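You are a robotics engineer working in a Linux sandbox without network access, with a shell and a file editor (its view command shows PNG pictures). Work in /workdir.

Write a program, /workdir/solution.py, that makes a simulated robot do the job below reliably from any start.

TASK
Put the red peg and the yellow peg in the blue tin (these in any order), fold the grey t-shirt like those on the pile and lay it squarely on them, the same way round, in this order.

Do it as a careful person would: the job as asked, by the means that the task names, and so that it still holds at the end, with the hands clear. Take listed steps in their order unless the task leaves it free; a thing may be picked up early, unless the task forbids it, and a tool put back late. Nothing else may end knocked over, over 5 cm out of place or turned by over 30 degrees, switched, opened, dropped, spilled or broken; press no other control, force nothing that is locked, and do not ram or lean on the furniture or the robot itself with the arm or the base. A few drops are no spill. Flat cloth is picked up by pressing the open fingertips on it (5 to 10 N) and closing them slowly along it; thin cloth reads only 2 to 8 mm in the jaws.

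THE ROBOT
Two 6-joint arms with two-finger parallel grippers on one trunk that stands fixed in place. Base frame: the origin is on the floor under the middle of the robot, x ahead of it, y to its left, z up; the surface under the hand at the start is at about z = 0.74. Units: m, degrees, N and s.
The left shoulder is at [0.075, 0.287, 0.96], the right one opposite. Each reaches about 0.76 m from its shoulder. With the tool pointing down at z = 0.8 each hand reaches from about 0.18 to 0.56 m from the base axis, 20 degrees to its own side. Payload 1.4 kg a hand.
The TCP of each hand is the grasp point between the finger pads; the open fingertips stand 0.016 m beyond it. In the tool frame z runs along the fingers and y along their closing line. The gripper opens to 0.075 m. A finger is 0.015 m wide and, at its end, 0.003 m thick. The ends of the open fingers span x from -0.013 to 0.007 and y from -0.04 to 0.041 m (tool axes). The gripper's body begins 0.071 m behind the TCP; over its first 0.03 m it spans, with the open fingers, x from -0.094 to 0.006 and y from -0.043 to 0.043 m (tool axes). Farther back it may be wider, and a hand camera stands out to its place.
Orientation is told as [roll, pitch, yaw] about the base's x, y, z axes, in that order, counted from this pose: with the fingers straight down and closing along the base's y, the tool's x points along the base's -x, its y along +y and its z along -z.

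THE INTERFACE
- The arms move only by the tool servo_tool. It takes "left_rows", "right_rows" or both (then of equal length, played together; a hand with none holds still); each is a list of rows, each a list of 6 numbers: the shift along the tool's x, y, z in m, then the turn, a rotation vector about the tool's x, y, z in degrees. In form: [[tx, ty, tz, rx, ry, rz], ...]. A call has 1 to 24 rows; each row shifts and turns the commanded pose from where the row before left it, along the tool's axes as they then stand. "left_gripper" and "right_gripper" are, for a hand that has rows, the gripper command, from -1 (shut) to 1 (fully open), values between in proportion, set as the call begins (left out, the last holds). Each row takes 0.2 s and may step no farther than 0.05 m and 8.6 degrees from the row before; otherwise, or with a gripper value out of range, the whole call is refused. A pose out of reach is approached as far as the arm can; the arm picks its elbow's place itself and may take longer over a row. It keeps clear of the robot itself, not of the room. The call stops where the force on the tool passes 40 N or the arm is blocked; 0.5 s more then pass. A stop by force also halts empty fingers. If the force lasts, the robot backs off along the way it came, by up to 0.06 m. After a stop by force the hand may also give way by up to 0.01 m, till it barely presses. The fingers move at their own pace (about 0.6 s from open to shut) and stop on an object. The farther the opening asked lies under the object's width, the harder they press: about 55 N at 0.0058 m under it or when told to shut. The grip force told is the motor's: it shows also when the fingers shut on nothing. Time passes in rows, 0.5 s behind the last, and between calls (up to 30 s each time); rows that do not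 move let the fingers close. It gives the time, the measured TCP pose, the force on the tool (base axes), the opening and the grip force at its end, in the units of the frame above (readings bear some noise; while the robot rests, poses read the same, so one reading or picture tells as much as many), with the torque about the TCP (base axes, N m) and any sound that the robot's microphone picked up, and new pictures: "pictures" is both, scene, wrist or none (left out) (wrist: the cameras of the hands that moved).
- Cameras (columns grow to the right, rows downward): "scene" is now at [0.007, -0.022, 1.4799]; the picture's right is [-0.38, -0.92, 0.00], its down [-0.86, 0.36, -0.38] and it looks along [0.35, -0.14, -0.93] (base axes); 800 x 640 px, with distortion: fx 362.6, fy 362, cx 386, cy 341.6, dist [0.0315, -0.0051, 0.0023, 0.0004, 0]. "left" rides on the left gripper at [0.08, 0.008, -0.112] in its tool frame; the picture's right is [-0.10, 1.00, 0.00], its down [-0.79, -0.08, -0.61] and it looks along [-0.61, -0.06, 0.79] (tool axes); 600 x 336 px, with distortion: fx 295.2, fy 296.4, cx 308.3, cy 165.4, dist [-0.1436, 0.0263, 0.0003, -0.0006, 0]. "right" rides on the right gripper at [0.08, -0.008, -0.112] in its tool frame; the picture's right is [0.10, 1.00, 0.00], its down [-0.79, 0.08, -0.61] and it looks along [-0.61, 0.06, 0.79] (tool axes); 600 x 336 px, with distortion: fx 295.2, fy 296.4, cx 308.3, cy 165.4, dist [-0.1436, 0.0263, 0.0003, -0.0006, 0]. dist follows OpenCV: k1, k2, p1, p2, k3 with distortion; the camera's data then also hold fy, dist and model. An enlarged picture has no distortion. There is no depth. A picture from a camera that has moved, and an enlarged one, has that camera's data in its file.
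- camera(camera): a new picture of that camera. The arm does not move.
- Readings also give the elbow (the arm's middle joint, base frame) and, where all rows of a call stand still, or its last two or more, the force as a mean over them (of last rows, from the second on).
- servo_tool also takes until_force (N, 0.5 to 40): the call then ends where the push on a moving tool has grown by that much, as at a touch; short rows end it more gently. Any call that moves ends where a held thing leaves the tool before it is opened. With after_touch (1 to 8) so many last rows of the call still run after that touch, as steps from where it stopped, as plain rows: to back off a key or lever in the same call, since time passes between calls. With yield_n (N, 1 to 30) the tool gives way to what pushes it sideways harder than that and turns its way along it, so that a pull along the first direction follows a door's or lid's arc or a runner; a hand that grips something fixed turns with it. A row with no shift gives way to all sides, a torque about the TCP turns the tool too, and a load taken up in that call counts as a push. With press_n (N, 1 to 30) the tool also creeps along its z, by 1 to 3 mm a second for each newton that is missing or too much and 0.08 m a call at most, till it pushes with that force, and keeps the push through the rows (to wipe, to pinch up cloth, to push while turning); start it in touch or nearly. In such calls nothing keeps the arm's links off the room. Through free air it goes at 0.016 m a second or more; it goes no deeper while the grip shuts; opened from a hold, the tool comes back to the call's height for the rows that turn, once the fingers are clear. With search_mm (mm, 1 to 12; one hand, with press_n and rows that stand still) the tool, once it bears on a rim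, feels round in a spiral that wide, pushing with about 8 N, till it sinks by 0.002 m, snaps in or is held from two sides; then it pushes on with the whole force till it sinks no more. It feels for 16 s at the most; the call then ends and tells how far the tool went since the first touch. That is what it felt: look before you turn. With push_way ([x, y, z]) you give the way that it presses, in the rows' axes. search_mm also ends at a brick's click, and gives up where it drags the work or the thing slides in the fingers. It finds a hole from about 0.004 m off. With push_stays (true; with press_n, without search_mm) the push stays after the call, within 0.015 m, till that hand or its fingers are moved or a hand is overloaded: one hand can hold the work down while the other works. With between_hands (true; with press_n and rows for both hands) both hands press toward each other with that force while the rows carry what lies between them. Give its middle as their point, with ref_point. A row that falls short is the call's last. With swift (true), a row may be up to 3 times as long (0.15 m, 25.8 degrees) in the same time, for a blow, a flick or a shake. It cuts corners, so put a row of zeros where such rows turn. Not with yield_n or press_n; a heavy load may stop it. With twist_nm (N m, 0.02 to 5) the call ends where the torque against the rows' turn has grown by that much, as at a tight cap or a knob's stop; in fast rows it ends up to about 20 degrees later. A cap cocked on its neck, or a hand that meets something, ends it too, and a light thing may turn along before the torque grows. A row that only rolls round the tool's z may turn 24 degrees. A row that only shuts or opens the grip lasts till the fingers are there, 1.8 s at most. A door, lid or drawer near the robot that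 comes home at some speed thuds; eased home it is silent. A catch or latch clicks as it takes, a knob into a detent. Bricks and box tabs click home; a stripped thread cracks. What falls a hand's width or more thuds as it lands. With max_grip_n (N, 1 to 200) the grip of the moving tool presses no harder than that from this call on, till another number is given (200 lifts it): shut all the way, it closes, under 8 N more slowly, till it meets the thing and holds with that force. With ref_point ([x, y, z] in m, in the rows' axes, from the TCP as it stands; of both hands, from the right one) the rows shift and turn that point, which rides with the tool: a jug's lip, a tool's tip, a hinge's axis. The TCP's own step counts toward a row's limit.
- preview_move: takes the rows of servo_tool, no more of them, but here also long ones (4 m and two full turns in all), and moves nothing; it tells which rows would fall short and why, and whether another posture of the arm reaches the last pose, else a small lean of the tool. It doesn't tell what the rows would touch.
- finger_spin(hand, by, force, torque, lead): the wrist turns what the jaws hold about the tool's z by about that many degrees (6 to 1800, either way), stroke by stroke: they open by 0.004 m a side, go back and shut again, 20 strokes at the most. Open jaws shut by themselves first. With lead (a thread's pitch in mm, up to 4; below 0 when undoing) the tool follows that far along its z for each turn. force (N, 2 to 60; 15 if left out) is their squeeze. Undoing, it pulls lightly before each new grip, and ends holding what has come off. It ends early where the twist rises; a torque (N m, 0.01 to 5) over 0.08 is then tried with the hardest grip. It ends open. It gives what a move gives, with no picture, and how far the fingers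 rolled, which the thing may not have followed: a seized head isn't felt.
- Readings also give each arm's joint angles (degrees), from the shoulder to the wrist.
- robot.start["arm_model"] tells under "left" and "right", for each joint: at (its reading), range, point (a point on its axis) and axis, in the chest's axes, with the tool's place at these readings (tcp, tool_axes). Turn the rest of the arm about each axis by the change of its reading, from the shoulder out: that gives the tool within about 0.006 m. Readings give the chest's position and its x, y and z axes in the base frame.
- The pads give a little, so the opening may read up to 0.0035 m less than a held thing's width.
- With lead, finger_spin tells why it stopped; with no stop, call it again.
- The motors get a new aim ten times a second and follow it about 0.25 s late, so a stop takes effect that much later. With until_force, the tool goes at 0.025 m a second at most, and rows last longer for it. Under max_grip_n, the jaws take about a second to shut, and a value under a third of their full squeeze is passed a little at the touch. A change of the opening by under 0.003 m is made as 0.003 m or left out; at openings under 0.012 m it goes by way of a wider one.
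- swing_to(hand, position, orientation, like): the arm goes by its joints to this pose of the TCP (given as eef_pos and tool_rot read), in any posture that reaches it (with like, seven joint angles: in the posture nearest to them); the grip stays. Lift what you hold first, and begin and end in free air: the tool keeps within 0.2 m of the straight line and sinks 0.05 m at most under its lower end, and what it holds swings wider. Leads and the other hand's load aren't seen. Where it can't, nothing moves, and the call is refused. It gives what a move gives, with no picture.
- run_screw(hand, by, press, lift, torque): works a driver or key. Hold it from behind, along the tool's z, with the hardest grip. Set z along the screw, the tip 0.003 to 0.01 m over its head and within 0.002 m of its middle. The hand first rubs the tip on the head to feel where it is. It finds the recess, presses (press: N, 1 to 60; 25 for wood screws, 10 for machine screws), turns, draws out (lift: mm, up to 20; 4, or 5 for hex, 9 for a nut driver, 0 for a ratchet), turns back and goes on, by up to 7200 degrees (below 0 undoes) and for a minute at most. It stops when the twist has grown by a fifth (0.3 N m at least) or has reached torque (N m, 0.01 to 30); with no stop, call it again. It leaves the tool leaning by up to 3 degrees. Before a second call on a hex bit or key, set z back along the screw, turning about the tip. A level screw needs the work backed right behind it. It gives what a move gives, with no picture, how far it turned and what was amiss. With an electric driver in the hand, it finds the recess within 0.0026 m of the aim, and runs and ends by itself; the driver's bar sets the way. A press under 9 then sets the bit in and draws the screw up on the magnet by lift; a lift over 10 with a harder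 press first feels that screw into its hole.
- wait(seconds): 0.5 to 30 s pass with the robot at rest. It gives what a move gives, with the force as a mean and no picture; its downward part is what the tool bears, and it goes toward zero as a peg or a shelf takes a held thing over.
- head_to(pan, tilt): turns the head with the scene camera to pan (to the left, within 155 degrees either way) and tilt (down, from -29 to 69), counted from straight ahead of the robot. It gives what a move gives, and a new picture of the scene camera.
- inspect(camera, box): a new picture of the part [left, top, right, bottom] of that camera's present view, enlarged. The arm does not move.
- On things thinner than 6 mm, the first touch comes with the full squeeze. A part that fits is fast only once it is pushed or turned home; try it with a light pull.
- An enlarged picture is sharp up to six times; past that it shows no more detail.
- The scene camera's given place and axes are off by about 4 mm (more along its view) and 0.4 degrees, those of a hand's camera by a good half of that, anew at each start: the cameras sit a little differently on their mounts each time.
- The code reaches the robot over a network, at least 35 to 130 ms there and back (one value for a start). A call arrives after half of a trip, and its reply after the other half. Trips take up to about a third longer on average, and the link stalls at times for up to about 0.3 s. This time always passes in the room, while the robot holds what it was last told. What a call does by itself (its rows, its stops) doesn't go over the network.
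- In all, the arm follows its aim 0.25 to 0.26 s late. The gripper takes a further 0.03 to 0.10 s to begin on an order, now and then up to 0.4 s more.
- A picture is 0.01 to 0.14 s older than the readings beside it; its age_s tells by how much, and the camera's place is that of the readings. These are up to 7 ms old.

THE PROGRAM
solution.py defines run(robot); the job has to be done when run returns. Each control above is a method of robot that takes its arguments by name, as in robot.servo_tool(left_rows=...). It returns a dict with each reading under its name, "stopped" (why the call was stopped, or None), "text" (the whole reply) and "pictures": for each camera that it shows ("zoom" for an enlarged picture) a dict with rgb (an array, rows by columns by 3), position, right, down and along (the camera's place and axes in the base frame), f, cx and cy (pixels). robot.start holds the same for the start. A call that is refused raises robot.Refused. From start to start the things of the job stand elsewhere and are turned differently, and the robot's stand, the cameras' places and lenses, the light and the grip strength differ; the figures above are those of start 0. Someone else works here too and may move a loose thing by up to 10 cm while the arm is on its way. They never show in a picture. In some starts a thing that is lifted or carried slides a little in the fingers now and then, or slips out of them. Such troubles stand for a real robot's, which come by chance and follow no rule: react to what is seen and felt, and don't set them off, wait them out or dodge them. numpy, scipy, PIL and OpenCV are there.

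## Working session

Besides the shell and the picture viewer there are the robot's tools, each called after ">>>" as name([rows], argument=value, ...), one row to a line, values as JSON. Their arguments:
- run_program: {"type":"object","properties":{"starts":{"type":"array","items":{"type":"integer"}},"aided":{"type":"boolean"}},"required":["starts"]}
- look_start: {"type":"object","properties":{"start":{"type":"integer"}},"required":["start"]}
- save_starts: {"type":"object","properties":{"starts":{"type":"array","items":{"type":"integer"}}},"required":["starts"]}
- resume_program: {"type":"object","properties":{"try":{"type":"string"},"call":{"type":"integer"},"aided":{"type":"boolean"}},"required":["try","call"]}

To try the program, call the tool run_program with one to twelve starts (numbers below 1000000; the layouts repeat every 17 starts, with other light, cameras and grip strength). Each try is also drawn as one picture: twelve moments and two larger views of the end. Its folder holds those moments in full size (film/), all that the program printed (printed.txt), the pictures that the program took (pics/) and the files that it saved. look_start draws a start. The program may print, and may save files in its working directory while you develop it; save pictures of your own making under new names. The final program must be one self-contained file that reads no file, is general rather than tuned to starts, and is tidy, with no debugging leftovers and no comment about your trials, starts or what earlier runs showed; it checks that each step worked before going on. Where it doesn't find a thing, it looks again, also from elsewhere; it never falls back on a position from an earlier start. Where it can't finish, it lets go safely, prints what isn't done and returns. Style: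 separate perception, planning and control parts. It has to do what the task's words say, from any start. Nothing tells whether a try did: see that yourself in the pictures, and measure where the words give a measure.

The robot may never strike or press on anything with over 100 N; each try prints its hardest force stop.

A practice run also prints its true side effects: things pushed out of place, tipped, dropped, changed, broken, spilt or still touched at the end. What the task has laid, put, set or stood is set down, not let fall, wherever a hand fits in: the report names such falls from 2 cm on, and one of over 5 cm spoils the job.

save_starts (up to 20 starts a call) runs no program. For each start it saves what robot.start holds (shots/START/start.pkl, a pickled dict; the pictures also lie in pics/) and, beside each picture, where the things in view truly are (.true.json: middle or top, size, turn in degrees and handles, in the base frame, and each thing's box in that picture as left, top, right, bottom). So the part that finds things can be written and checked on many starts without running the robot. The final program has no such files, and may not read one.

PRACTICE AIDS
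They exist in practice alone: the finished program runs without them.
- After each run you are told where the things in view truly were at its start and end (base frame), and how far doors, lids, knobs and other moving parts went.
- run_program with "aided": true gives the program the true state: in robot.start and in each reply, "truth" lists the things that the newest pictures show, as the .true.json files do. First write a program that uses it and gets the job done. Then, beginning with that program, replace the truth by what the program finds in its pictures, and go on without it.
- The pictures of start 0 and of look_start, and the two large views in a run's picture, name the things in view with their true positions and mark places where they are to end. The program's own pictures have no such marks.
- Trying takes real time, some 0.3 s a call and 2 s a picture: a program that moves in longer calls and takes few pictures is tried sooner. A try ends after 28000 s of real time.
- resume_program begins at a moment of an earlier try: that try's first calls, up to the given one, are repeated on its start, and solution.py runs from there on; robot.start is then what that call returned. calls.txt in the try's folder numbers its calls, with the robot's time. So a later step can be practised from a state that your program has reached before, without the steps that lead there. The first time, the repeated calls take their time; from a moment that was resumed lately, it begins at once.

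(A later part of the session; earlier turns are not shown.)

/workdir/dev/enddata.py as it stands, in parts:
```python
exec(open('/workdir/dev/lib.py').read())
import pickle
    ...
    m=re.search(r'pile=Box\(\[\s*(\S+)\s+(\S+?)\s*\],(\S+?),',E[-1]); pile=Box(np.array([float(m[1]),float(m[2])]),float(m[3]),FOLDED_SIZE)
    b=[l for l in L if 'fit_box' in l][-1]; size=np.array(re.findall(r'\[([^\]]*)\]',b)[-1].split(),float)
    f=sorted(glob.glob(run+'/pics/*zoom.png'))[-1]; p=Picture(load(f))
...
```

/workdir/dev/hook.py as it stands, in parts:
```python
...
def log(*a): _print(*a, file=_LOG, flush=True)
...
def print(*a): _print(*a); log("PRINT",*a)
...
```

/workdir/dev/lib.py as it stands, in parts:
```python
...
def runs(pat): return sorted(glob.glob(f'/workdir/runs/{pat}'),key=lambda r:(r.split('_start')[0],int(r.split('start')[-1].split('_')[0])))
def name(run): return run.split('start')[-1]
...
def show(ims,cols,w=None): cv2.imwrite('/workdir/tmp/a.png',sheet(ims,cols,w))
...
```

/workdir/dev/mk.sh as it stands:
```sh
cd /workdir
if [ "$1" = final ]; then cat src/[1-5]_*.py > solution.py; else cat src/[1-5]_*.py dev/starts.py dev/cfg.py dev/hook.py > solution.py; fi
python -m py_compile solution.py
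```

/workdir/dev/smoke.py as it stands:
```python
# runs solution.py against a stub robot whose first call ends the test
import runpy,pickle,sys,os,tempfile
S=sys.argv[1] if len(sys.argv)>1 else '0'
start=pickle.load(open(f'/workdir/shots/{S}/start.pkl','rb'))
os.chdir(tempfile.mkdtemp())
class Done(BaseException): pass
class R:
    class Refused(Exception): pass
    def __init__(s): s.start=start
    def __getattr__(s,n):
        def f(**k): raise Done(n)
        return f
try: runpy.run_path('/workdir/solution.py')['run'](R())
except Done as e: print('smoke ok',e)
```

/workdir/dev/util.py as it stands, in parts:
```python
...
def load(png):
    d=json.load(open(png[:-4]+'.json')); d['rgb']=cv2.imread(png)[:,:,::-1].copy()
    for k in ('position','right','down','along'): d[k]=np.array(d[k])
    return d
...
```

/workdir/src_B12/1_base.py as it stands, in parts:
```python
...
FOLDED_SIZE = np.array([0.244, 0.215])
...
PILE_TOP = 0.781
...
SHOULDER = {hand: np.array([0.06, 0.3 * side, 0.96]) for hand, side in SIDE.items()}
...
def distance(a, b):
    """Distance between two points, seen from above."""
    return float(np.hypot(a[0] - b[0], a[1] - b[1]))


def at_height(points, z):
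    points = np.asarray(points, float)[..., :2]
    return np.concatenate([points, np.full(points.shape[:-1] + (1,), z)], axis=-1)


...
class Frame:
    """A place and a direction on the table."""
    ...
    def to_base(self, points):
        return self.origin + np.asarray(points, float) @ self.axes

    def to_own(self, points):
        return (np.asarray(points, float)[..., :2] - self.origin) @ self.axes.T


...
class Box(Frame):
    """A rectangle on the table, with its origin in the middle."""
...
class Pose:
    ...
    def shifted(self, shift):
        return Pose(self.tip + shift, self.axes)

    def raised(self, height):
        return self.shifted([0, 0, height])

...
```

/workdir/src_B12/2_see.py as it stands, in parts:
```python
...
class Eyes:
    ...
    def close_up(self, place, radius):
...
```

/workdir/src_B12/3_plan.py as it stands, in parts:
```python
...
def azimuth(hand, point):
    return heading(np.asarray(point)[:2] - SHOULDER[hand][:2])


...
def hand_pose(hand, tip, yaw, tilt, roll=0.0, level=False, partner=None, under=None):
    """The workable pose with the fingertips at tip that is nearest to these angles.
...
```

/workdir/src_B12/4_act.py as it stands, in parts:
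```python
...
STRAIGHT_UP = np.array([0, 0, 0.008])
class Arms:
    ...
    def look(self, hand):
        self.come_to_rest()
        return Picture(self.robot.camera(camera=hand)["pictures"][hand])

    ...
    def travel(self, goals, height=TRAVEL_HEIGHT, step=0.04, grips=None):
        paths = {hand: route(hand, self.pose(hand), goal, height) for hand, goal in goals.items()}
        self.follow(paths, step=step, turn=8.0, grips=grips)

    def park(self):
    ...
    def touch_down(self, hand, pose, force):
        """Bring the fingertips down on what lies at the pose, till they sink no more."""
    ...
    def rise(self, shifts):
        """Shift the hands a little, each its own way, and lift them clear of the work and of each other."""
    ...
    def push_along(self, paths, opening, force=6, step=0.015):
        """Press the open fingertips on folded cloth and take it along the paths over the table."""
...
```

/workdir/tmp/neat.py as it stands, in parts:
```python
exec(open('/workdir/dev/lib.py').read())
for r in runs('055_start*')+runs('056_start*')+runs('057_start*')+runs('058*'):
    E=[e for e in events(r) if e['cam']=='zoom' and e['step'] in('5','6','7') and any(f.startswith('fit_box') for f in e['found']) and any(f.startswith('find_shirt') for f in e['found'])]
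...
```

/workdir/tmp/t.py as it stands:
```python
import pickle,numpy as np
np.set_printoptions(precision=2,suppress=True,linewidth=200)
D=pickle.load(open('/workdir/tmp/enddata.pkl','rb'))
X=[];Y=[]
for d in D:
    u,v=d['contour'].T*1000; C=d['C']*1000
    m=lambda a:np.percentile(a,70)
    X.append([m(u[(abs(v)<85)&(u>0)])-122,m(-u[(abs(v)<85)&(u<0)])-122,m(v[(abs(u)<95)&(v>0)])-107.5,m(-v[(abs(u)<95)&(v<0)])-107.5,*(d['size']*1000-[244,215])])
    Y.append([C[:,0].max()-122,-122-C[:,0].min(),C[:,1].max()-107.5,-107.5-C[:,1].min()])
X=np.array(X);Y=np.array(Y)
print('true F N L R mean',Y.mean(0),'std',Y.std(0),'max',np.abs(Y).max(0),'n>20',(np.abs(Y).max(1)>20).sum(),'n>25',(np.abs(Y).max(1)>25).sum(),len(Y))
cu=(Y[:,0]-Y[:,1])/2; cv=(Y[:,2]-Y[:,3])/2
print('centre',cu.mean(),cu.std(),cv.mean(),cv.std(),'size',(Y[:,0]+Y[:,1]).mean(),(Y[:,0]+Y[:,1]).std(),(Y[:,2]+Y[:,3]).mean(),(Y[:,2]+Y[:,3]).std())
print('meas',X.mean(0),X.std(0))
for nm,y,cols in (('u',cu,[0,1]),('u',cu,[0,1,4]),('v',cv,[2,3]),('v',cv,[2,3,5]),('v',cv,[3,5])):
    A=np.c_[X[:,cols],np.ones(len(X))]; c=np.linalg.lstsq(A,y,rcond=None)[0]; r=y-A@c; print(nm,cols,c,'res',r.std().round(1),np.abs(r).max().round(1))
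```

```bash
cd /workdir; sed -i "s/    b=\[l for l in L if 'fit_box' in l\]\[-1\]; size/    if not any('fit_box' in l for l in L): continue\n    b=[l for l in L if 'fit_box' in l][-1]; size/" dev/enddata.py; python dev/enddata.py; python tmp/t.py
```

```text
57 [4, 4, 4, 4, 4, 4, 4, 4, 4, 4, 4, 4, 4, 4, 4, 4, 4, 4, 4, 4]
true F N L R mean [ 6.61 -7.77 -2.79 -4.49] std [11.41 11.22  9.84 12.1 ] max [41.38 28.1  23.61 55.8 ] n>20 18 n>25 3 57
centre 7.18615178195741 10.492657165072883 0.8477808448626467 9.308298224222423 size -1.1601521289378836 8.478996877059545 -7.284055382627556 11.810976684594436
meas [-2.93  5.9  10.34 14.51 -0.05 -0.81] [ 7.01  4.03  6.1   7.8  18.76  5.95]
u [0, 1] [ 1.12 -0.14 11.28] res 6.7 16.2
u [0, 1, 4] [ 1.18 -0.16 -0.08 11.57] res 6.6 16.0
v [2, 3] [ 0.63 -0.56  2.38] res 6.0 21.8
v [2, 3, 5] [ 0.46 -0.68  0.4   6.36] res 5.6 18.1
v [3, 5] [-0.89  0.56 14.21] res 6.1 17.5
```

```bash
cd /workdir; cat > tmp/t.py <<'E'
import pickle,numpy as np
np.set_printoptions(precision=1,suppress=True,linewidth=200)
D=pickle.load(open('/workdir/tmp/enddata.pkl','rb'))
X=[];Y=[]
for d in D:
    u,v=d['contour'].T*1000; C=d['C']*1000
    m=lambda a:np.percentile(a,70)
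    X.append([m(u[(abs(v)<85)&(u>0)])-122,m(-u[(abs(v)<85)&(u<0)])-122,m(v[(abs(u)<95)&(v>0)])-107.5,m(-v[(abs(u)<95)&(v<0)])-107.5,*(d['size']*1000-[244,215])])
    Y.append([C[:,0].max()-122,-122-C[:,0].min(),C[:,1].max()-107.5,-107.5-C[:,1].min(),*(d['mid']*1000)])
    if d['run']>'052': print(d['run'].ljust(13),np.round(X[-1]),'|',np.round(Y[-1]),'|',np.round(C).ravel())
X=np.array(X);Y=np.array(Y)
ok=np.abs(X[:,4:]).max(1)<25; X=X[ok];Y=Y[ok]; print(ok.sum(),Y[:,4:].mean(0),Y[:,4:].std(0))
for nm,y,cols in (('u',Y[:,4],[0,1]),('u',Y[:,4],[0,1,4]),('v',Y[:,5],[2,3]),('v',Y[:,5],[2,3,5]),('v',Y[:,5],[3,5])):
    A=np.c_[X[:,cols],np.ones(len(X))]; c=np.linalg.lstsq(A,y,rcond=None)[0]; r=y-A@c; print(nm,cols,np.round(c,2).tolist(),'res',r.std().round(1),np.abs(r).max().round(1))
E
python tmp/t.py | tail -32
```

```text
055_start16   [-5.  3.  8. 25. -9. 10.] | [ 1. -4.  1. -6. -9. -3.] | [ 123.  109. -106.  101. -118.  -96.  123. -102.]
055_start25   [-5.  2.  5. 16. -4. -5.] | [ 4. -7. -2. -5. -8. -5.] | [-115.   91. -105. -103.  126.  -95.  121.  105.]
055_start41   [ -3.   0.   7.  13. -10.  -8.] | [-8. -4. -4. -8. -7. -4.] | [-118.   93. -108.  -99.  114.  -97.  110.  104.]
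056_start3    [-1.  7.  8. 19.  6.  2.] | [  9.  -2.  -8.   2. -16.  -5.] | [ 131.   99. -117.   99. -120.  -98.  121. -109.]
056_start9    [-20.   6.   6.  22.  -7.  -1.] | [-12.   4. -20.   9. -21. -13.] | [ 110.   88. -126.   87. -124. -116.  103. -116.]
056_start12   [-13.   6.   4.  27. -13.  -8.] | [ -1.  -5. -24.  11. -12. -17.] | [ 121.   81. -117.   84. -115. -106.  111. -118.]
056_start14   [-4.  3.  9. 23. -5. -0.] | [ -0.  -5. -12.   4. -13. -10.] | [ 122.   95. -117.   86. -117. -104.  116. -111.]
056_start19   [-1. -4. 12.  4.  1. -2.] | [ 16. -16.   8. -17.  -5.   8.] | [-105.  116. -106.  -91.  136.  -89.  138.  106.]
056_start20   [-6.  6.  5.  8. -4. -9.] | [ -2.   2.  -6.  -9. -14.  -1.] | [ 117.  101. -124.  101. -116.  -92.  120.  -98.]
056_start23   [ -9.  12.   5.  13.  -8. -14.] | [  1.  14.   4.   4. -20.  -7.] | [-136.   74. -111. -111.  123.  -76.   99.  111.]
056_start26   [-16.   4.   7.  17.  -1.  -5.] | [ -5.  11. -23.  10. -27. -15.] | [ 117.   83. -129.   85. -133. -103.  105. -118.]
056_start29   [-5. 14.  8. 26. -5. -0.] | [ -1.   7. -12.  -5. -24.  -7.] | [ 121.   96. -126.   91. -129.  -94.  104. -103.]
056_start31   [13.  2.  8. 30.  6.  4.] | [ 20.  -3. -21.  15. -12. -23.] | [ 142.   66. -106.   86. -119. -100.  107. -122.]
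056_start33   [-5.  5.  8. 17. -9. -8.] | [ -1.   2.  -9.  -7. -16.  -4.] | [ 121.   98. -106.   99. -124.  -90.  117. -101.]
057_start6    [-10.  19.   3.  14.   2.  -4.] | [-11.  15.  -6.   2. -30.  -7.] | [-137.   91. -131. -107.  111. -109.  111.  102.]
057_start102  [-3.  3.  7. 14. -2.  3.] | [ -1.  -2.   3.  -6. -12.  -2.] | [ 118.  110. -120.   98. -114. -100.  121. -102.]
057_start103  [-8.  9. 12. 17. -8.  0.] | [ -7.   7.   7.  -5. -22.   3.] | [ 106.  115. -129.   94. -115. -102.  115.  -94.]
057_start104  [-5.  2.  9.  3. -5. -2.] | [  6. -10.  -0.   1. -12.   7.] | [-111.  107. -112.  -84.  118. -109.  128.  100.]
057_start106  [-17.  16.  10.  19.  -5.   6.] | [-14.   8. -14.   8. -26.  -6.] | [ 108.   93. -130.   89. -124. -109.  103. -116.]
057_start107  [ 11.   5.   9.  12.   8. -12.] | [ 41.   6.  15.  56.  23. -12.] | [ -42.  123. -128.  -32.   73. -163.  163.   20.]
057_start109  [-2.  5.  7. 18. -0. -6.] | [ -1.   4.  -2.  -6. -25.   2.] | [-126.   90. -116. -101.  121.  -97.  116.  105.]
057_start110  [-8.  2.  3. 14. -6. -0.] | [  4. -12.  -3.  -4.  -7.  -1.] | [-106.  105. -110. -101.  123. -104.  126.  101.]
057_start111  [-15.   4.   5.  21. -10.  -1.] | [ -9.   2.  -4.   2. -16.  -6.] | [ 113.  104. -124.   95. -119. -102.  110. -110.]
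057_start112  [-11.   6.   9.  19.  -8.  -1.] | [ -7.   0. -18.   6. -17. -10.] | [ 115.   89. -122.   84. -115. -108.  104. -114.]
057_start113  [-11.   9.   4.  13.  -5.  -3.] | [ -5.   2.  -2.  -1. -14.  -7.] | [-124.   89. -118. -101.  117. -106.  115.  106.]
057_start115  [-17.  14.  13.   5.  -6.  -1.] | [-16.  10.  -1.  -6. -26.   8.] | [ 106.  107. -132.   95. -125.  -93.  105. -101.]
55 [-8.1 -1.1] [11.   8.5]
u [0, 1] [1.07, -0.28, -3.08] res 7.6 22.3
u [0, 1, 4] [1.21, -0.18, -0.35, -4.42] res 7.5 20.9
v [2, 3] [0.58, -0.64, 2.06] res 4.2 12.2
v [2, 3, 5] [0.4, -0.79, 0.36, 6.18] res 3.8 9.9
v [3, 5] [-1.0, 0.53, 13.42] res 4.3 13.8
```

```bash
cd /workdir; cat dev/starts.py | cut -c1-200 | head -20; tail -2 runs/061_start210/calls.txt; cat > dev/cfg.py <<'E'

TRACE=""
WATCH=("grey t-shirt","folded grey t-shirt")
STEPS=()
V={}
def SETUP(job):
    job.pile=Box(np.array([0.33,-0.547]),-14.0,FOLDED_SIZE); job.pile=Box(job.pile.to_base([0.002,-0.012]),-15.2,FOLDED_SIZE)
    job.eyes.close_up(job.pile.origin,0.28)
    for shift in ((0.017,0.01),(-0.01,0.015),(0,-0.02)):
        s=np.array(shift)@job.pile.axes
        start=job.pile.origin
        yaw=azimuth("right",start)
        a=hand_pose("right",at_height(start,PILE_TOP+0.018),yaw,10,level=True)
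        job.arms.push_along({"right":[a,a.shifted(at_height(s,0))]},0.04,force=5,step=0.005)
        job.arms.park()
        job.eyes.close_up(job.pile.origin,0.28)
def FINISH(job): pass
E
sh dev/mk.sh; python dev/smoke.py 7
```

```text
STARTS={322.7: 3, 431.1: 39, 441.6: 8, 320.4: 42, 374.6: 5, 426.6: 17, 376.8: 10, 416.3: 21, 361.5: 9, 418.2: 2, 381.6: 11, 375.1: 25, 437.1: 13, 329.3: 6, 367.7: 14, 390.9: 19, 342.6: 29, 403.5: 24, 
def which(job):
    p=job.arms.robot.start['pictures']
    return STARTS.get(round(p['scene']['f'],2),0) if 'scene' in p else 0
265 449.2 s servo_tool
266 449.3 s inspect
smoke ok head_to
```

>>> resume_program(try="061_start210", call=266, aided=true)

```text
start 210: the program ran to its end; ended at 495 s after 31 calls; force stops 0; side effects: none; picture: runs/062_start210/film.png
truly, at the start (base frame, m): red peg middle [0.344, 0.055, 0.748], turned -80.0 degrees; peg tin top [0.644, 0.169, 0.744], turned -77.0 degrees; yellow peg middle [0.417, 0.078, 0.748], turned -73.0 degrees; grey t-shirt middle [0.444, -0.18, 0.742], its own corners (two of the hem, then the upper outer ends) [[0.184, -0.362, 0.742], [0.184, 0.002, 0.743], [0.571, 0.095, 0.743], [0.571, -0.455, 0.743]], the middle of its top edge [0.668, -0.18, 0.742], 100% lying open; hessian middle [0.332, 0.334, 0.759], its own corners [[0.314, 0.443, 0.743], [0.346, 0.346, 0.743], [0.417, 0.236, 0.743], [0.229, 0.319, 0.743]], 35% lying open; short fence middle [0.53, 0.37, 0.758], turned -90.0 degrees; blue tin middle [0.644, 0.169, 0.757], turned -77.0 degrees; short fence middle [0.58, 0.37, 0.758], turned -90.0 degrees
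truly, at the end (base frame, m): red peg middle [0.632, 0.184, 0.752], turned 16.0 degrees; peg tin top [0.644, 0.169, 0.744], turned -76.0 degrees; yellow peg middle [0.643, 0.158, 0.752], turned 15.0 degrees; grey t-shirt middle [0.296, -0.551, 0.792], its own corners (two of the hem, then the upper outer ends) [[0.433, -0.537, 0.793], [0.416, -0.622, 0.794], [0.289, -0.515, 0.8], [0.291, -0.536, 0.787]], the middle of its top edge [0.404, -0.577, 0.787], 28% lying open; hessian middle [0.332, 0.334, 0.759], its own corners [[0.314, 0.443, 0.743], [0.346, 0.346, 0.743], [0.417, 0.236, 0.743], [0.229, 0.319, 0.743]], 35% lying open; folded grey t-shirt middle [0.33, -0.547, 0.771], turned -104.0 degrees; folded grey t-shirt middle [0.338, -0.56, 0.75], turned -107.0 degrees; short fence middle [0.53, 0.37, 0.758], turned -90.0 degrees; long fence middle [0.495, 0.635, 0.759], turned -90.0 degrees; short fence middle [0.58, 0.37, 0.758], turned -90.0 degrees; long fence middle [0.545, 0.635, 0.758], turned -90.0 degrees
```

```bash
cd /workdir; grep -v "^      d" runs/062_start210/log.txt | cut -c1-420 | head -40
```

```text
  1  450.4 head_ pic:scene 
      T ('grey t-shirt', [[0.435, -0.536, 0.793], [0.416, -0.62, 0.794], [0.289, -0.513, 0.801], [0.291, -0.535, 0.788]], [0.401, -0.575, 0.787], 0.821, [[0.215, -0.436, 0.779], [0.177, -0.628, 0.791], [0.401, -0.683, 0.781], [0.447, -0.474, 0.783]], [0.295, -0.549, 0.793]) ('folded grey t-shirt', [0.33, -0.547, 0.771], -104.0, 0) ('folded grey t-shirt', [0.338, -0.56, 0.75], -107.0, 0)
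  2    0.0 inspe pic:zoom 
  3  453.9 servo r12 [ 0.325 -0.556  0.83 ] [-44.   8.   0.] F[-0.  0.  0.] w40.5 g0 
  4  455.5 servo r5 [ 0.331 -0.563  0.796] [-44.  11.  -0.] F[0. 0. 2.] w40.5 g0 P 
  5  456.5 servo r2 [ 0.331 -0.563  0.792] [-44.  11.  -0.] F[1. 0. 2.] w40.5 g0 P 
  6  457.5 servo r2 [ 0.331 -0.563  0.789] [-44.  11.  -0.] F[-1.  0.  1.] w40.5 g0 P 
  7  459.0 servo r2 [ 0.331 -0.563  0.785] [-44.  11.  -0.] F[ 1. -1.  6.] w39.5 g0 P 
  8  460.0 servo r2 [ 0.331 -0.563  0.785] [-44.  11.  -0.] F[ 2. -1.  6.] w39.5 g0 P 
  9  461.4 servo r4 [ 0.343 -0.561  0.785] [-43.  10.  -2.] F[-4.  2.  4.] w39.7 g0 P 
 10  462.8 servo r4 [ 0.351 -0.564  0.848] [-44.  11.  -1.] F[ 0. -0. -1.] w39.7 g0 
 11  466.1 servo r13 [ 0.067 -0.569  0.97 ] [-89.   9.  -1.] F[ 0.  1. -1.] w39.7 g0 
 12    0.0 inspe pic:zoom 
      T ('grey t-shirt', [[0.434, -0.536, 0.793], [0.416, -0.619, 0.794], [0.289, -0.513, 0.8], [0.291, -0.535, 0.788]], [0.405, -0.575, 0.787], 0.819, [[0.215, -0.436, 0.781], [0.179, -0.629, 0.794], [0.401, -0.683, 0.781], [0.447, -0.474, 0.783]], [0.297, -0.549, 0.793]) ('folded grey t-shirt', [0.33, -0.547, 0.771], -104.0, 0) ('folded grey t-shirt', [0.338, -0.56, 0.75], -107.0, 0)
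 13  469.3 servo r12 [ 0.327 -0.552  0.831] [-43.   9.   0.] F[-1. -1.  1.] w39.7 g0 
 14  470.9 servo r5 [ 0.333 -0.562  0.796] [-44.  11.   0.] F[ 1. -1.  1.] w39.7 g0 P 
 15  471.9 servo r2 [ 0.333 -0.561  0.792] [-44.  11.   0.] F[-0.  1.  0.] w39.7 g0 P 
 16  472.9 servo r2 [ 0.332 -0.561  0.788] [-44.  11.   0.] F[ 0. -0.  2.] w39.7 g0 P 
 17  473.9 servo r2 [ 0.333 -0.561  0.786] [-44.  11.   0.] F[-1.  1.  3.] w39.7 g0 P 
 18  475.3 servo r4 [ 0.334 -0.556  0.784] [-43.  13.  -1.] F[ 2. -4.  5.] w39.7 g0 P 
 19  476.7 servo r4 [ 0.331 -0.552  0.847] [-44.  11.  -0.] F[ 2.  1. -2.] w39.7 g0 
 20  479.6 servo r11 [ 0.069 -0.57   0.969] [-89.   9.  -1.] F[ 1.  1. -2.] w39.7 g0 
 21    0.0 inspe pic:zoom 
      T ('grey t-shirt', [[0.434, -0.536, 0.793], [0.416, -0.619, 0.794], [0.289, -0.513, 0.8], [0.291, -0.535, 0.788]], [0.405, -0.574, 0.787], 0.819, [[0.215, -0.436, 0.78], [0.179, -0.628, 0.794], [0.401, -0.683, 0.781], [0.447, -0.474, 0.783]], [0.297, -0.549, 0.793]) ('folded grey t-shirt', [0.33, -0.547, 0.771], -104.0, 0) ('folded grey t-shirt', [0.338, -0.56, 0.75], -107.0, 0)
 22  482.7 servo r12 [ 0.323 -0.55   0.83 ] [-43.   9.   0.] F[-0. -0.  1.] w39.7 g0 
 23  484.3 servo r5 [ 0.333 -0.562  0.796] [-44.  11.   0.] F[-0. -1.  2.] w39.7 g0 P 
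 24  485.3 servo r2 [ 0.333 -0.562  0.792] [-44.  11.   0.] F[0. 0. 2.] w39.7 g0 P 
 25  486.3 servo r2 [ 0.333 -0.562  0.789] [-44.  11.   0.] F[-0.  1.  2.] w39.7 g0 P 
 26  487.3 servo r2 [ 0.334 -0.562  0.786] [-44.  11.   0.] F[-1. -0.  3.] w39.7 g0 P 
 27  488.3 servo r2 [ 0.333 -0.562  0.785] [-44.  11.   0.] F[-1.  1.  6.] w39.7 g0 P 
 28  489.9 servo r5 [ 0.331 -0.57   0.786] [-46.   9.   3.] F[1. 6. 8.] w39.2 g0 P 
 29  491.4 servo r4 [ 0.333 -0.58   0.849] [-45.  11.   1.] F[-0.  0. -2.] w39.7 g0 
 30  494.4 servo r12 [ 0.069 -0.573  0.97 ] [-88.  10.  -1.] F[ 0. -1. -0.] w39.7 g0 
 31    0.0 inspe pic:zoom 
      T ('grey t-shirt', [[0.433, -0.537, 0.793], [0.416, -0.622, 0.794], [0.289, -0.515, 0.8], [0.291, -0.536, 0.787]], [0.404, -0.577, 0.787], 0.819, [[0.215, -0.436, 0.781], [0.178, -0.629, 0.791], [0.403, -0.684, 0.778], [0.447, -0.475, 0.783]], [0.296, -0.551, 0.792]) ('folded grey t-shirt', [0.33, -0.547, 0.771], -104.0, 0) ('folded grey t-shirt', [0.338, -0.56, 0.75], -107.0, 0)
== end; after call 31; tin=None shirt=None bundle=None pile=Box([ 0.329  -0.5591],-15.2,[0.244 0.215])
```

```bash
cd /workdir; python - <<'E'
exec(open('/workdir/dev/lib.py').read())
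for pat in ('056_start*','057_start*'):
  o=[]
  for run in runs(pat):
    L=open(run+'/log.txt').read().split('\n'); z=[]
    step=None; before=None
    for l in L:
        if l.startswith('=='): step=l.split()[1]
        if l.startswith('      T'):
            sh=[t for t in eval('['+l[8:].replace(') (','),(')+']') if t[0]=='grey t-shirt']
            if sh:
                if step=='6': before=sh[0][3]
                last=sh[0][3]
    o.append((name(run),round((before-0.74)*1000),round((last-0.781)*1000)))
  print(o)
E
sed -i 's/for shift in ((0.017,0.01),(-0.01,0.015),(0,-0.02))/for shift in ((0.033,0.019),(-0.02,0.03),(0,-0.04))/' dev/cfg.py; sh dev/mk.sh
```

```text
Traceback (most recent call last):
  File "<stdin>", line 14, in <module>
TypeError: unsupported operand type(s) for -: 'NoneType' and 'float'
```

>>> resume_program(try="061_start210", call=266, aided=true)

```text
start 210: the program ran to its end; ended at 493 s after 28 calls; force stops 0; side effects: none; picture: runs/063_start210/film.png
truly, at the start (base frame, m): red peg middle [0.344, 0.055, 0.748], turned -80.0 degrees; peg tin top [0.644, 0.169, 0.744], turned -77.0 degrees; yellow peg middle [0.417, 0.078, 0.748], turned -73.0 degrees; grey t-shirt middle [0.444, -0.18, 0.742], its own corners (two of the hem, then the upper outer ends) [[0.184, -0.362, 0.742], [0.184, 0.002, 0.743], [0.571, 0.095, 0.743], [0.571, -0.455, 0.743]], the middle of its top edge [0.668, -0.18, 0.742], 100% lying open; hessian middle [0.332, 0.334, 0.759], its own corners [[0.314, 0.443, 0.743], [0.346, 0.346, 0.743], [0.417, 0.236, 0.743], [0.229, 0.319, 0.743]], 35% lying open; short fence middle [0.53, 0.37, 0.758], turned -90.0 degrees; blue tin middle [0.644, 0.169, 0.757], turned -77.0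 degrees; short fence middle [0.58, 0.37, 0.758], turned -90.0 degrees
truly, at the end (base frame, m): red peg middle [0.632, 0.184, 0.752], turned 16.0 degrees; peg tin top [0.644, 0.169, 0.744], turned -76.0 degrees; yellow peg middle [0.643, 0.158, 0.752], turned 15.0 degrees; grey t-shirt middle [0.297, -0.561, 0.792], its own corners (two of the hem, then the upper outer ends) [[0.431, -0.549, 0.793], [0.413, -0.641, 0.794], [0.288, -0.526, 0.799], [0.289, -0.545, 0.787]], the middle of its top edge [0.406, -0.585, 0.787], 28% lying open; hessian middle [0.332, 0.334, 0.759], its own corners [[0.314, 0.443, 0.743], [0.346, 0.346, 0.743], [0.417, 0.236, 0.743], [0.229, 0.319, 0.743]], 35% lying open; folded grey t-shirt middle [0.33, -0.547, 0.771], turned -104.0 degrees; folded grey t-shirt middle [0.338, -0.56, 0.75], turned -107.0 degrees; short fence middle [0.53, 0.37, 0.758], turned -90.0 degrees; long fence middle [0.495, 0.635, 0.759], turned -90.0 degrees; short fence middle [0.58, 0.37, 0.758], turned -90.0 degrees; long fence middle [0.545, 0.635, 0.758], turned -90.0 degrees
```

```bash
cd /workdir; grep -v "^      d" runs/063_start210/log.txt | grep " P\|  T " | sed 's/(.folded.*//' | cut -c1-330; python - <<'E'
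exec(open('/workdir/dev/lib.py').read())
for pat in ('056_start*','057_start*'):
  o=[]
  for run in runs(pat):
    L=open(run+'/log.txt').read().split('\n'); z=[]
    step=None; before=0.74
    for l in L:
        if l.startswith('=='): step=l.split()[1]
        if l.startswith('      T'):
            sh=[t for t in eval('['+l[8:].replace(') (','),(')+']') if t[0]=='grey t-shirt']
            if sh:
                if step=='6': before=sh[0][3]
                last=sh[0][3]
    o.append((name(run),round((before-0.74)*1000),round((last-0.781)*1000)))
  print(o)
E
```

```text
      T ('grey t-shirt', [[0.435, -0.536, 0.793], [0.416, -0.62, 0.794], [0.289, -0.513, 0.801], [0.291, -0.535, 0.788]], [0.401, -0.575, 0.787], 0.821, [[0.215, -0.436, 0.779], [0.177, -0.628, 0.791], [0.401, -0.683, 0.781], [0.447, -0.474, 0.783]], [0.295, -0.549, 0.793]) 
  4  455.4 servo r5 [ 0.332 -0.563  0.796] [-44.  11.  -0.] F[0. 0. 2.] w40.5 g0 P 
  5  456.4 servo r2 [ 0.332 -0.563  0.791] [-44.  11.  -0.] F[1. 0. 2.] w40.5 g0 P 
  6  457.4 servo r2 [ 0.332 -0.563  0.788] [-44.  11.  -0.] F[-1.  0.  1.] w40.5 g0 P 
  7  458.5 servo r2 [ 0.332 -0.563  0.786] [-44.  11.  -0.] F[-0. -0.  3.] w40.5 g0 P 
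  8  460.7 servo r8 [ 0.358 -0.558  0.784] [-43.   9.  -3.] F[-5.  0.  6.] w39.7 g1 P 
      T ('grey t-shirt', [[0.436, -0.535, 0.792], [0.417, -0.619, 0.793], [0.29, -0.513, 0.8], [0.291, -0.535, 0.787]], [0.414, -0.57, 0.787], 0.819, [[0.215, -0.437, 0.788], [0.182, -0.627, 0.79], [0.402, -0.682, 0.781], [0.448, -0.474, 0.783]], [0.3, -0.549, 0.793]) 
 13  470.1 servo r5 [ 0.334 -0.562  0.796] [-44.  11.   0.] F[1. 0. 1.] w39.5 g0 P 
 14  471.1 servo r2 [ 0.333 -0.561  0.792] [-44.  11.   0.] F[0. 1. 1.] w39.5 g0 P 
 15  472.1 servo r2 [ 0.333 -0.561  0.789] [-44.  11.   0.] F[ 0. -1.  2.] w39.5 g0 P 
 16  473.1 servo r2 [ 0.333 -0.561  0.786] [-44.  11.   0.] F[-1.  0.  3.] w39.7 g0 P 
 17  474.1 servo r2 [ 0.333 -0.561  0.785] [-44.  11.   0.] F[0. 0. 5.] w39.5 g0 P 
 18  476.3 servo r8 [ 0.331 -0.544  0.783] [-43.  14.  -1.] F[ 1. -5.  5.] w39.7 g0 P 
      T ('grey t-shirt', [[0.435, -0.535, 0.793], [0.417, -0.619, 0.793], [0.29, -0.512, 0.801], [0.291, -0.535, 0.787]], [0.41, -0.564, 0.787], 0.821, [[0.215, -0.436, 0.783], [0.183, -0.627, 0.792], [0.402, -0.682, 0.781], [0.448, -0.474, 0.783]], [0.3, -0.547, 0.793]) 
 23  485.4 servo r5 [ 0.331 -0.559  0.796] [-44.  10.   0.] F[-1.  0.  2.] w39.5 g0 P 
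 24  486.4 servo r2 [ 0.331 -0.559  0.793] [-44.  10.   0.] F[0. 1. 2.] w39.5 g0 P 
 25  488.8 servo r9 [ 0.323 -0.588  0.787] [-46.   9.   2.] F[-0.  5.  5.] w39.4 g0 P 
      T ('grey t-shirt', [[0.431, -0.549, 0.793], [0.413, -0.641, 0.794], [0.288, -0.526, 0.799], [0.289, -0.545, 0.787]], [0.406, -0.585, 0.787], 0.819, [[0.214, -0.445, 0.787], [0.181, -0.64, 0.785], [0.403, -0.687, 0.771], [0.445, -0.487, 0.783]], [0.297, -0.561, 0.792]) 
[('3', 35, 37), ('6', 0, -14), ('9', 37, 38), ('12', 36, 41), ('14', 36, 42), ('19', 41, 41), ('20', 32, 37), ('23', 43, 43), ('26', 37, 38), ('29', 35, 39), ('31', 34, 33), ('33', 38, 39)]
[('6', 31, 32), ('102', 33, 34), ('103', 37, 38), ('104', 37, 39), ('106', 37, 38), ('107', 41, 41), ('109', 47, 47), ('110', 36, 37), ('111', 31, 39), ('112', 37, 38), ('113', 32, 39), ('115', 37, 39)]
```

```bash
cd /workdir; cat > dev/cfg.py <<'E'

TRACE=""
WATCH=("grey t-shirt",)
STEPS=()
V={}
def SETUP(job):
    job.pile=Box(np.array([0.33,-0.547]),-14.0,FOLDED_SIZE); arms=job.arms
    job.eyes.close_up(job.pile.origin,0.28)
    # side views
    for tip,yaw,tilt in (((0.36,-0.33,0.80),-95,40),((0.40,-0.36,0.80),-115,35)):
        arms.travel({"right":hand_pose("right",np.array(tip),yaw,tilt)},height=0.87,grips={"right":0.075})
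        arms.look("right")
    for spot in ((-0.115,0.07),(-0.115,0.0),(-0.115,-0.08),(0,0.07)):
        start=job.pile.to_base(spot)
        a=hand_pose("right",at_height(start,PILE_TOP+0.018),-14,5,level=True)
        arms.travel({"right":a.raised(0.04)},height=0.86,grips={"right":0.04})
        arms.touch_down("right",a,8)
        arms.rise({"right":STRAIGHT_UP})
        job.eyes.close_up(job.pile.origin,0.28)
    arms.park(); job.eyes.close_up(job.pile.origin,0.28)
def FINISH(job): pass
E
sh dev/mk.sh
```

```text
(no output)
```

>>> resume_program(try="061_start210", call=266, aided=true)

```text
start 210: the program ran to its end; ended at 496 s after 32 calls; force stops 0; side effects: none; picture: runs/064_start210/film.png
truly, at the start (base frame, m): red peg middle [0.344, 0.055, 0.748], turned -80.0 degrees; peg tin top [0.644, 0.169, 0.744], turned -77.0 degrees; yellow peg middle [0.417, 0.078, 0.748], turned -73.0 degrees; grey t-shirt middle [0.444, -0.18, 0.742], its own corners (two of the hem, then the upper outer ends) [[0.184, -0.362, 0.742], [0.184, 0.002, 0.743], [0.571, 0.095, 0.743], [0.571, -0.455, 0.743]], the middle of its top edge [0.668, -0.18, 0.742], 100% lying open; hessian middle [0.332, 0.334, 0.759], its own corners [[0.314, 0.443, 0.743], [0.346, 0.346, 0.743], [0.417, 0.236, 0.743], [0.229, 0.319, 0.743]], 35% lying open; short fence middle [0.53, 0.37, 0.758], turned -90.0 degrees; blue tin middle [0.644, 0.169, 0.757], turned -77.0 degrees; short fence middle [0.58, 0.37, 0.758], turned -90.0 degrees
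truly, at the end (base frame, m): red peg middle [0.632, 0.184, 0.752], turned 16.0 degrees; peg tin top [0.644, 0.169, 0.744], turned -76.0 degrees; yellow peg middle [0.643, 0.158, 0.752], turned 15.0 degrees; grey t-shirt middle [0.296, -0.55, 0.792], its own corners (two of the hem, then the upper outer ends) [[0.435, -0.536, 0.793], [0.416, -0.62, 0.794], [0.291, -0.515, 0.8], [0.291, -0.536, 0.788]], the middle of its top edge [0.401, -0.576, 0.787], 28% lying open; hessian middle [0.332, 0.334, 0.759], its own corners [[0.314, 0.443, 0.743], [0.346, 0.346, 0.743], [0.417, 0.236, 0.743], [0.229, 0.319, 0.743]], 35% lying open; folded grey t-shirt middle [0.33, -0.547, 0.771], turned -104.0 degrees; folded grey t-shirt middle [0.338, -0.56, 0.75], turned -107.0 degrees; short fence middle [0.53, 0.37, 0.758], turned -90.0 degrees; long fence middle [0.495, 0.635, 0.759], turned -90.0 degrees; short fence middle [0.58, 0.37, 0.758], turned -90.0 degrees; long fence middle [0.545, 0.635, 0.758], turned -90.0 degrees
```

```bash
cd /workdir; grep "  T " runs/064_start210/log.txt | sed 's/.*\], \(0\.8[0-9]*\), \[\[.*/top \1/' | cut -c1-100; python - <<'E'
exec(open('/workdir/dev/lib.py').read())
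fs=sorted(glob.glob('runs/064_start210/pics/*right.png'))[-2:]
ims=[cv2.imread(f) for f in fs]
ims=[np.uint8(np.clip(i*(235./np.percentile(i,99)),0,255)) for i in ims]
show(ims,2)
E
```

```text
top 0.821
top 0.821
top 0.821
top 0.82
top 0.818
```

View /workdir/tmp/a.png

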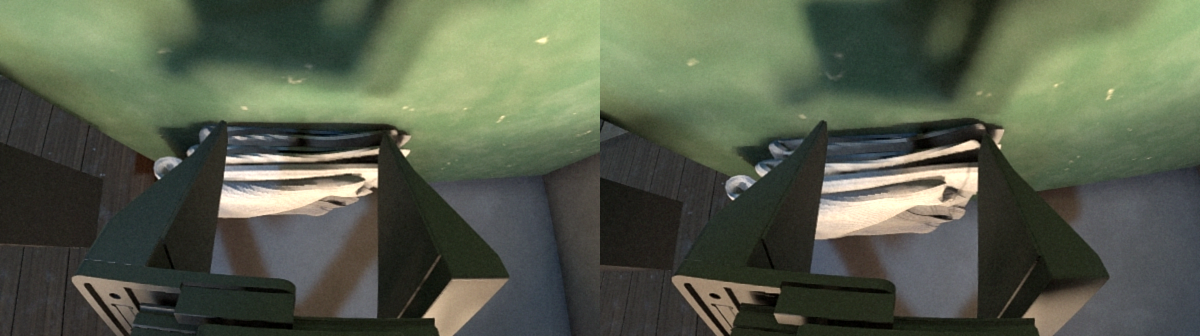

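```bash
cd /workdir; cat > tmp/t.py <<'E'
exec(open('/workdir/dev/lib.py').read())
import pickle
np.set_printoptions(precision=1,suppress=True,linewidth=200)
D={d['run']:d for d in pickle.load(open('/workdir/tmp/enddata.pkl','rb'))}
R=[]
for run,d in D.items():
    if run<'053' or run=='057_start107': continue
    N=[eval(l[5:]) for l in open(f'/workdir/runs/{run}/log.txt') if l.startswith('NOTE')]
    tr=[n for n in N if n['name']=='trail']
    if len(tr)!=2 or any(t['corner'] is None for t in tr): continue
    pile=Frame(*d['pile']); pull=-FOLDED_SIZE/np.linalg.norm(FOLDED_SIZE); perp=np.array([-pull[1],pull[0]]); A=np.array([pull,perp])
    L=open(f'/workdir/runs/{run}/log.txt').read().split('\n')
    i=max(k for k,l in enumerate(L) if l.startswith('NOTE') and "'end'" in l)
    tip=[np.array(re.search(r' r\d+ \[([^\]]*)\]',l)[1].split(),float) for l in L[:i] if 'servo' in l][-1]
    i1=max(k for k,l in enumerate(L) if l.startswith('NOTE') and "'trail'" in l)
    tip1=[np.array(re.search(r' r\d+ \[([^\]]*)\]',l)[1].split(),float) for l in L[:i1] if 'servo' in l][-1]
    went=A@(pile.to_own(tip)-pile.to_own(tip1))*1000
    c=[A@(pile.to_own(t['corner'])-FOLDED_SIZE/2)*1000 for t in tr]
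    res=[A@(pile.to_own(t['corner'])-pile.to_own(t['expected']))*1000 for t in tr]
    C=d['C']; box=np.array([C[:,0].max()+C[:,0].min(),C[:,1].max()+C[:,1].min()])/2
    e=A@(d['mid']+[0.014,0])*1000; eb=A@C.mean(0)*1000
    diag=np.linalg.norm(d['size'])*1000-325
    R.append([*e,*eb,res[0][0],res[1][0],c[1][0]+went[0],c[1][1],went[1],diag]); print(run.ljust(13),np.array(R[-1]))
R=np.array(R); print(len(R),R.mean(0),R.std(0))
for nm,y,cols in (('along',0,[5]),('along',0,[6]),('along',0,[6,9]),('alongbox',2,[6]),('alongbox',2,[6,9]),('perp',1,[7,8]),('perpbox',3,[7,8])):
    A=np.c_[R[:,cols],np.ones(len(R))]; c=np.linalg.lstsq(A,R[:,y],rcond=None)[0]; r=R[:,y]-A@c; print(nm,cols,np.round(c,2).tolist(),'sd',R[:,y].std().round(1),'res',r.std().round(1),np.abs(r).max().round(1))
E
python tmp/t.py | tail -36
```

```text
Traceback (most recent call last):
  File "/workdir/tmp/t.py", line 14, in <module>
    tip=[np.array(re.search(r' r\d+ \[([^\]]*)\]',l)[1].split(),float) for l in L[:i] if 'servo' in l][-1]
                  ~~~~~~~~~~~~~~~~~~~~~~~~~~~~~~~~~~^^^
TypeError: 'NoneType' object is not subscriptable
```

```bash
cd /workdir; sed -i "s/if 'servo' in l\]/if re.search(r' r\\\\d+ \\\\[',l)]/" tmp/t.py; python tmp/t.py | tail -36
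```

```text
055_start13   [  0.2   0.2  -2.4   1.4  18.3   7.4  36.  -11.9  -1.7  -5.7]
055_start14   [  6.6  12.6   2.7   7.   18.9  13.3  43.2 -19.   17.1  66.7]
055_start15   [-2.8 -0.2 -7.3 -1.5 14.9 10.9 35.9 -5.2  3.5  3.9]
055_start16   [-1.5  5.2 -6.1  1.6 17.8 11.4 40.1 10.  10.1  0.8]
055_start25   [-1.7  7.9 -4.7  4.6 19.1  9.3 40.1 -6.7  2.1 -5.7]
055_start41   [ -2.1   7.5   0.4  -0.3  16.3   4.6  44.5  -0.8  13.3 -12.7]
056_start3    [ 5.2  2.6 -1.2  4.2 20.8 10.9 31.7  9.9 11.2  6.2]
056_start9    [14.2  5.1 16.2  4.7 24.8 22.2 52.  -1.6 13.2 -5.5]
056_start12   [ 10.   13.7   9.8  11.   21.4  13.9  51.7 -18.7  14.  -14.5]
056_start14   [ 5.9  8.4  4.9  7.  19.4 11.  41.4 -8.9 18.6 -3.9]
056_start19   [-11.6  -0.1 -18.6   2.3  10.1  -2.   25.2   7.1   1.   -0.3]
056_start20   [ 0.4  0.4 -1.3 -2.9 25.  11.  45.6 16.8 12.2 -9.1]
056_start23   [  9.1   1.4   5.1  -3.8  12.9   9.2  44.   -9.8 -11.4 -14.6]
056_start26   [19.7  2.2 16.3  3.1 21.  25.3 55.3 32.8  9.4 -4.1]
056_start29   [11.6 -1.5  7.3 -2.9 20.5 16.1 40.8 27.7  9.2 -4. ]
056_start31   [13.5 18.5  7.3 17.2 23.4 22.3 49.1 56.2 19.2  7.5]
056_start33   [  3.9   2.   -2.5   0.1  15.7  12.8  45.6  11.1  -0.3 -11.8]
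057_start6    [17.  -5.  12.7 -3.2 16.3 14.7 38.2 -9.5  8.6 -0.6]
057_start102  [ -0.1   3.   -1.9  -0.3  20.1  14.6  37.2 -12.2  13.1   1. ]
057_start103  [ 3.5 -7.7  2.3 -6.2 15.8  9.1 39.8 -9.6 15.5 -5. ]
057_start104  [-6.1 -4.5 -6.7  1.2 10.7 -2.5 39.7 22.3 15.3 -5.1]
057_start106  [12.7 -3.8 15.2  0.7 18.7 12.9 52.4 -4.3 26.   0.3]
057_start109  [ 6.5 -8.7  1.3 -0.2 13.7  6.1 41.9 -6.1 14.9 -3.6]
057_start110  [-4.8  5.2 -6.3  5.4 14.1  1.5 41.7 -4.7 16.5 -4.6]
057_start111  [  4.9   3.2   6.   -0.9  22.6  20.9  44.6 -13.9  21.4  -8.4]
057_start112  [  9.    5.6  11.5   6.   26.7  23.1  43.6 -18.8  23.9  -6.8]
057_start113  [  4.6   4.6   4.2   0.7  13.6  12.1  43.7 -22.1   6.8  -5.5]
057_start115  [  4.1 -13.7   7.5  -9.   17.3   8.7  48.9 -12.4   6.7  -5.4]
32 [ 4.6  2.3  2.4  1.6 18.3 11.8 42.2  0.3 10.8 -1.9] [ 7.1  6.4  7.9  4.9  3.9  6.5  6.5 17.5  7.8 13.6]
along [5] [0.85, -5.4] sd 7.1 res 4.4 10.0
along [6] [0.66, -23.17] sd 7.1 res 5.6 15.0
along [6, 9] [0.69, 0.08, -24.19] sd 7.1 res 5.5 15.0
alongbox [6] [0.9, -35.73] sd 7.9 res 5.3 13.9
alongbox [6, 9] [0.92, 0.04, -36.21] sd 7.9 res 5.2 13.9
perp [7, 8] [0.04, 0.14, 0.69] sd 6.4 res 6.2 14.8
perpbox [7, 8] [0.06, 0.21, -0.76] sd 4.9 res 4.5 10.2
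```

```bash
cd /workdir; for r in 053 054 055 056 057; do f=$(ls -d runs/${r}_start* | head -1); echo $r $(ls -d runs/${r}_start* | wc -l); grep -n "self.end =\|CLIMBING_TURN =\|STATIONS =\|springing =\|(-0.01, 0.07)" $f/solution.py | cut -c1-170; done; cat >> tmp/t.py <<'E'
print('----')
keys=[k for k,d in D.items() if k>='053' and k!='057_start107']
E

```

```text
053 12
1192:    STATIONS = ((0.21, 0.054), (0.105, 0.085), (0.035, 0.085))  # the way left, and the height over the pile
1193:    CLIMBING_TURN = -3                                          # as the bundle rides up the pile's corner
1202:        self.end = pile.to_base(held - [0.012 + (pile.size[0] - bundle.size[0]) / 4, 0.015])
1237:        tips = [at_height(self.end + ahead * self.pull, PILE_TOP + height) for ahead, height in ((-0.01, 0.07), (0.003, 0.02))]
054 12
1198:    STATIONS = ((0.21, 0.054), (0.105, 0.085), (0.035, 0.085))  # the way left, and the height over the pile
1199:    CLIMBING_TURN = -3                                          # as the bundle rides up the pile's corner
1208:        self.end = pile.to_base(held - [0.012 + (pile.size[0] - bundle.size[0]) / 4, 0.015])
1243:        tips = [at_height(self.end + ahead * self.pull, PILE_TOP + height) for ahead, height in ((-0.01, 0.07), (0.003, 0.02))]
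055 12
1198:    STATIONS = ((0.21, 0.054), (0.105, 0.085), (0.035, 0.085))  # the way left, and the height over the pile
1199:    CLIMBING_TURN = -3                                          # as the bundle rides up the pile's corner
1208:        self.end = pile.to_base(held - [0.012 + (pile.size[0] - bundle.size[0]) / 4, 0.015])
1243:        tips = [at_height(self.end + ahead * self.pull, PILE_TOP + height) for ahead, height in ((-0.01, 0.07), (0.003, 0.02))]
056 12
1227:    STATIONS = ((0.21, 0.054), (0.105, 0.085), (0.035, 0.085))  # the way left, and the height over the pile
1228:    CLIMBING_TURN = -3                                          # as the bundle rides up the pile's corner
1237:        self.end = pile.to_base(held - [0.012 + (pile.size[0] - bundle.size[0]) / 4, 0.015])
1272:        tips = [at_height(self.end + ahead * self.pull, PILE_TOP + height) for ahead, height in ((-0.01, 0.07), (0.003, 0.02))]
057 12
1258:    STATIONS = ((0.21, 0.054), (0.105, 0.085), (0.035, 0.085))  # the way left, and the height over the pile
1259:    CLIMBING_TURN = -3.5                                        # as the bundle rides up the pile's corner
1269:        springing = 0.125 * (distance(self.pinch.tip, SHOULDER[self.HAND]) - 0.48)  # as the arm's stretch eases
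1270:        self.end = pile.to_base(held - [0.013 + (pile.size[0] - bundle.size[0]) / 4, 0.012]) + springing * self.pull
1304:        tips = [at_height(self.end + ahead * self.pull, PILE_TOP + height) for ahead, height in ((-0.01, 0.07), (0.003, 0.02))]
```

```bash
cd /workdir; cat > tmp/t2.py <<'E'
exec(open('/workdir/dev/lib.py').read())
import pickle
np.set_printoptions(precision=2,suppress=True,linewidth=200)
D={d['run']:d for d in pickle.load(open('/workdir/tmp/enddata.pkl','rb'))}
R=[]
for run,d in D.items():
    if run<'053' or run=='057_start107': continue
    L=open(f'/workdir/runs/{run}/log.txt').read().split('\n')
    N=[eval(l[5:]) for l in L if l.startswith('NOTE')]
    tr=[n for n in N if n['name']=='trail']
    if len(tr)!=2 or any(t['corner'] is None for t in tr): continue
    pile=Frame(*d['pile']); pull=-FOLDED_SIZE/np.linalg.norm(FOLDED_SIZE); perp=np.array([-pull[1],pull[0]]); A=np.array([pull,perp])
    i=min(k for k,l in enumerate(L) if l.startswith('NOTE') and "'trail'" in l)
    tip=[np.array(re.search(r' r\d+ \[([^\]]*)\]',l)[1].split(),float) for l in L[:i] if re.search(r' r\d+ \[',l) and l.rstrip().endswith('P')][-1]
    dist=distance(tip,SHOULDER['right'])-0.48
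    off=(-1.2+125*dist) if run>'057' else 0
    res=[A@(pile.to_own(t['corner'])-pile.to_own(t['expected']))*1000 for t in tr]
    C=d['C']; e=A@(d['mid']+[0.014,0])*1000; eb=A@C.mean(0)*1000
    R.append([(e[0]+eb[0]+2.2)/2-off,res[0][0],res[1][0],dist*100,(e[1]+eb[1])/2,run>'057'])
R=np.array(R); print(len(R),R.mean(0),R.std(0))
for cols in ([],[3],[2],[1],[2,3],[1,2],[1,2,3]):
    A=np.c_[R[:,cols],np.ones(len(R))]; c=np.linalg.lstsq(A,R[:,0],rcond=None)[0]; r=R[:,0]-A@c; print(cols,c,'res',(r.std()*np.sqrt(len(R)/(len(R)-len(c)))).round(1),np.abs(r).max().round(1))
print('perp',R[R[:,5]>0,4].mean(),R[R[:,5]>0,4].std(),R[R[:,5]==0,4].mean(),R[R[:,5]==0,4].std())
E
python tmp/t2.py
```

```text
32 [ 3.95 18.26 11.81  0.53  1.91  0.34] [8.65 3.94 6.51 5.23 5.43 0.47]
[] [3.95] res 8.8 17.9
[3] [-1.24  4.61] res 5.9 12.5
[2] [  1.21 -10.3 ] res 3.7 7.4
[1] [  1.58 -24.97] res 6.2 14.1
[2, 3] [ 1.04 -0.27 -8.22] res 3.7 7.9
[1, 2] [ -0.01   1.21 -10.21] res 3.8 7.3
[1, 2, 3] [-0.16  1.1  -0.31 -5.98] res 3.7 7.5
perp -1.250441996351925 4.990440124295205 3.5712103758414138 4.888946048760238
```

```bash
cd /workdir; python - <<'E'
t=open('tmp/t2.py').read()
t=t.replace("res=[A@(pile.to_own(t['corner'])-pile.to_own(t['expected']))*1000 for t in tr]","res=[[1000*(distance(t['expected'],t['held'])-distance(t['corner'],t['held']))] for t in tr]")
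t=t.replace("    if len(tr)!=2 or any","    if len(tr)==2 and any(t['corner'] is None for t in tr): print('unseen',run,[t['corner'] is None for t in tr])\n    if len(tr)!=2 or any")
exec(t)
print(np.round(R[:,2]-R[:,0],0))
E
```

```text
32 [ 3.95 18.04 11.48  0.53  1.91  0.34] [8.65 3.57 6.22 5.23 5.43 0.47]
[] [3.95] res 8.8 17.9
[3] [-1.24  4.61] res 5.9 12.5
[2] [  1.28 -10.71] res 3.5 7.2
[1] [  1.79 -28.24] res 6.0 14.9
[2, 3] [ 1.09 -0.31 -8.37] res 3.4 7.3
[1, 2] [ -0.01   1.28 -10.54] res 3.6 7.2
[1, 2, 3] [-0.16  1.15 -0.34 -6.17] res 3.4 7.1
perp -1.250441996351925 4.990440124295205 3.5712103758414138 4.888946048760238
[10.  8.  3. 11.  7.  8. 15. 13. 11.  4.  8.  6.  3.  5. 12. 10.  1.  3.  4.  5. 11.  0. 10.  5. 10.  3.  9. 15.  6.  5. 10. 10.]
```

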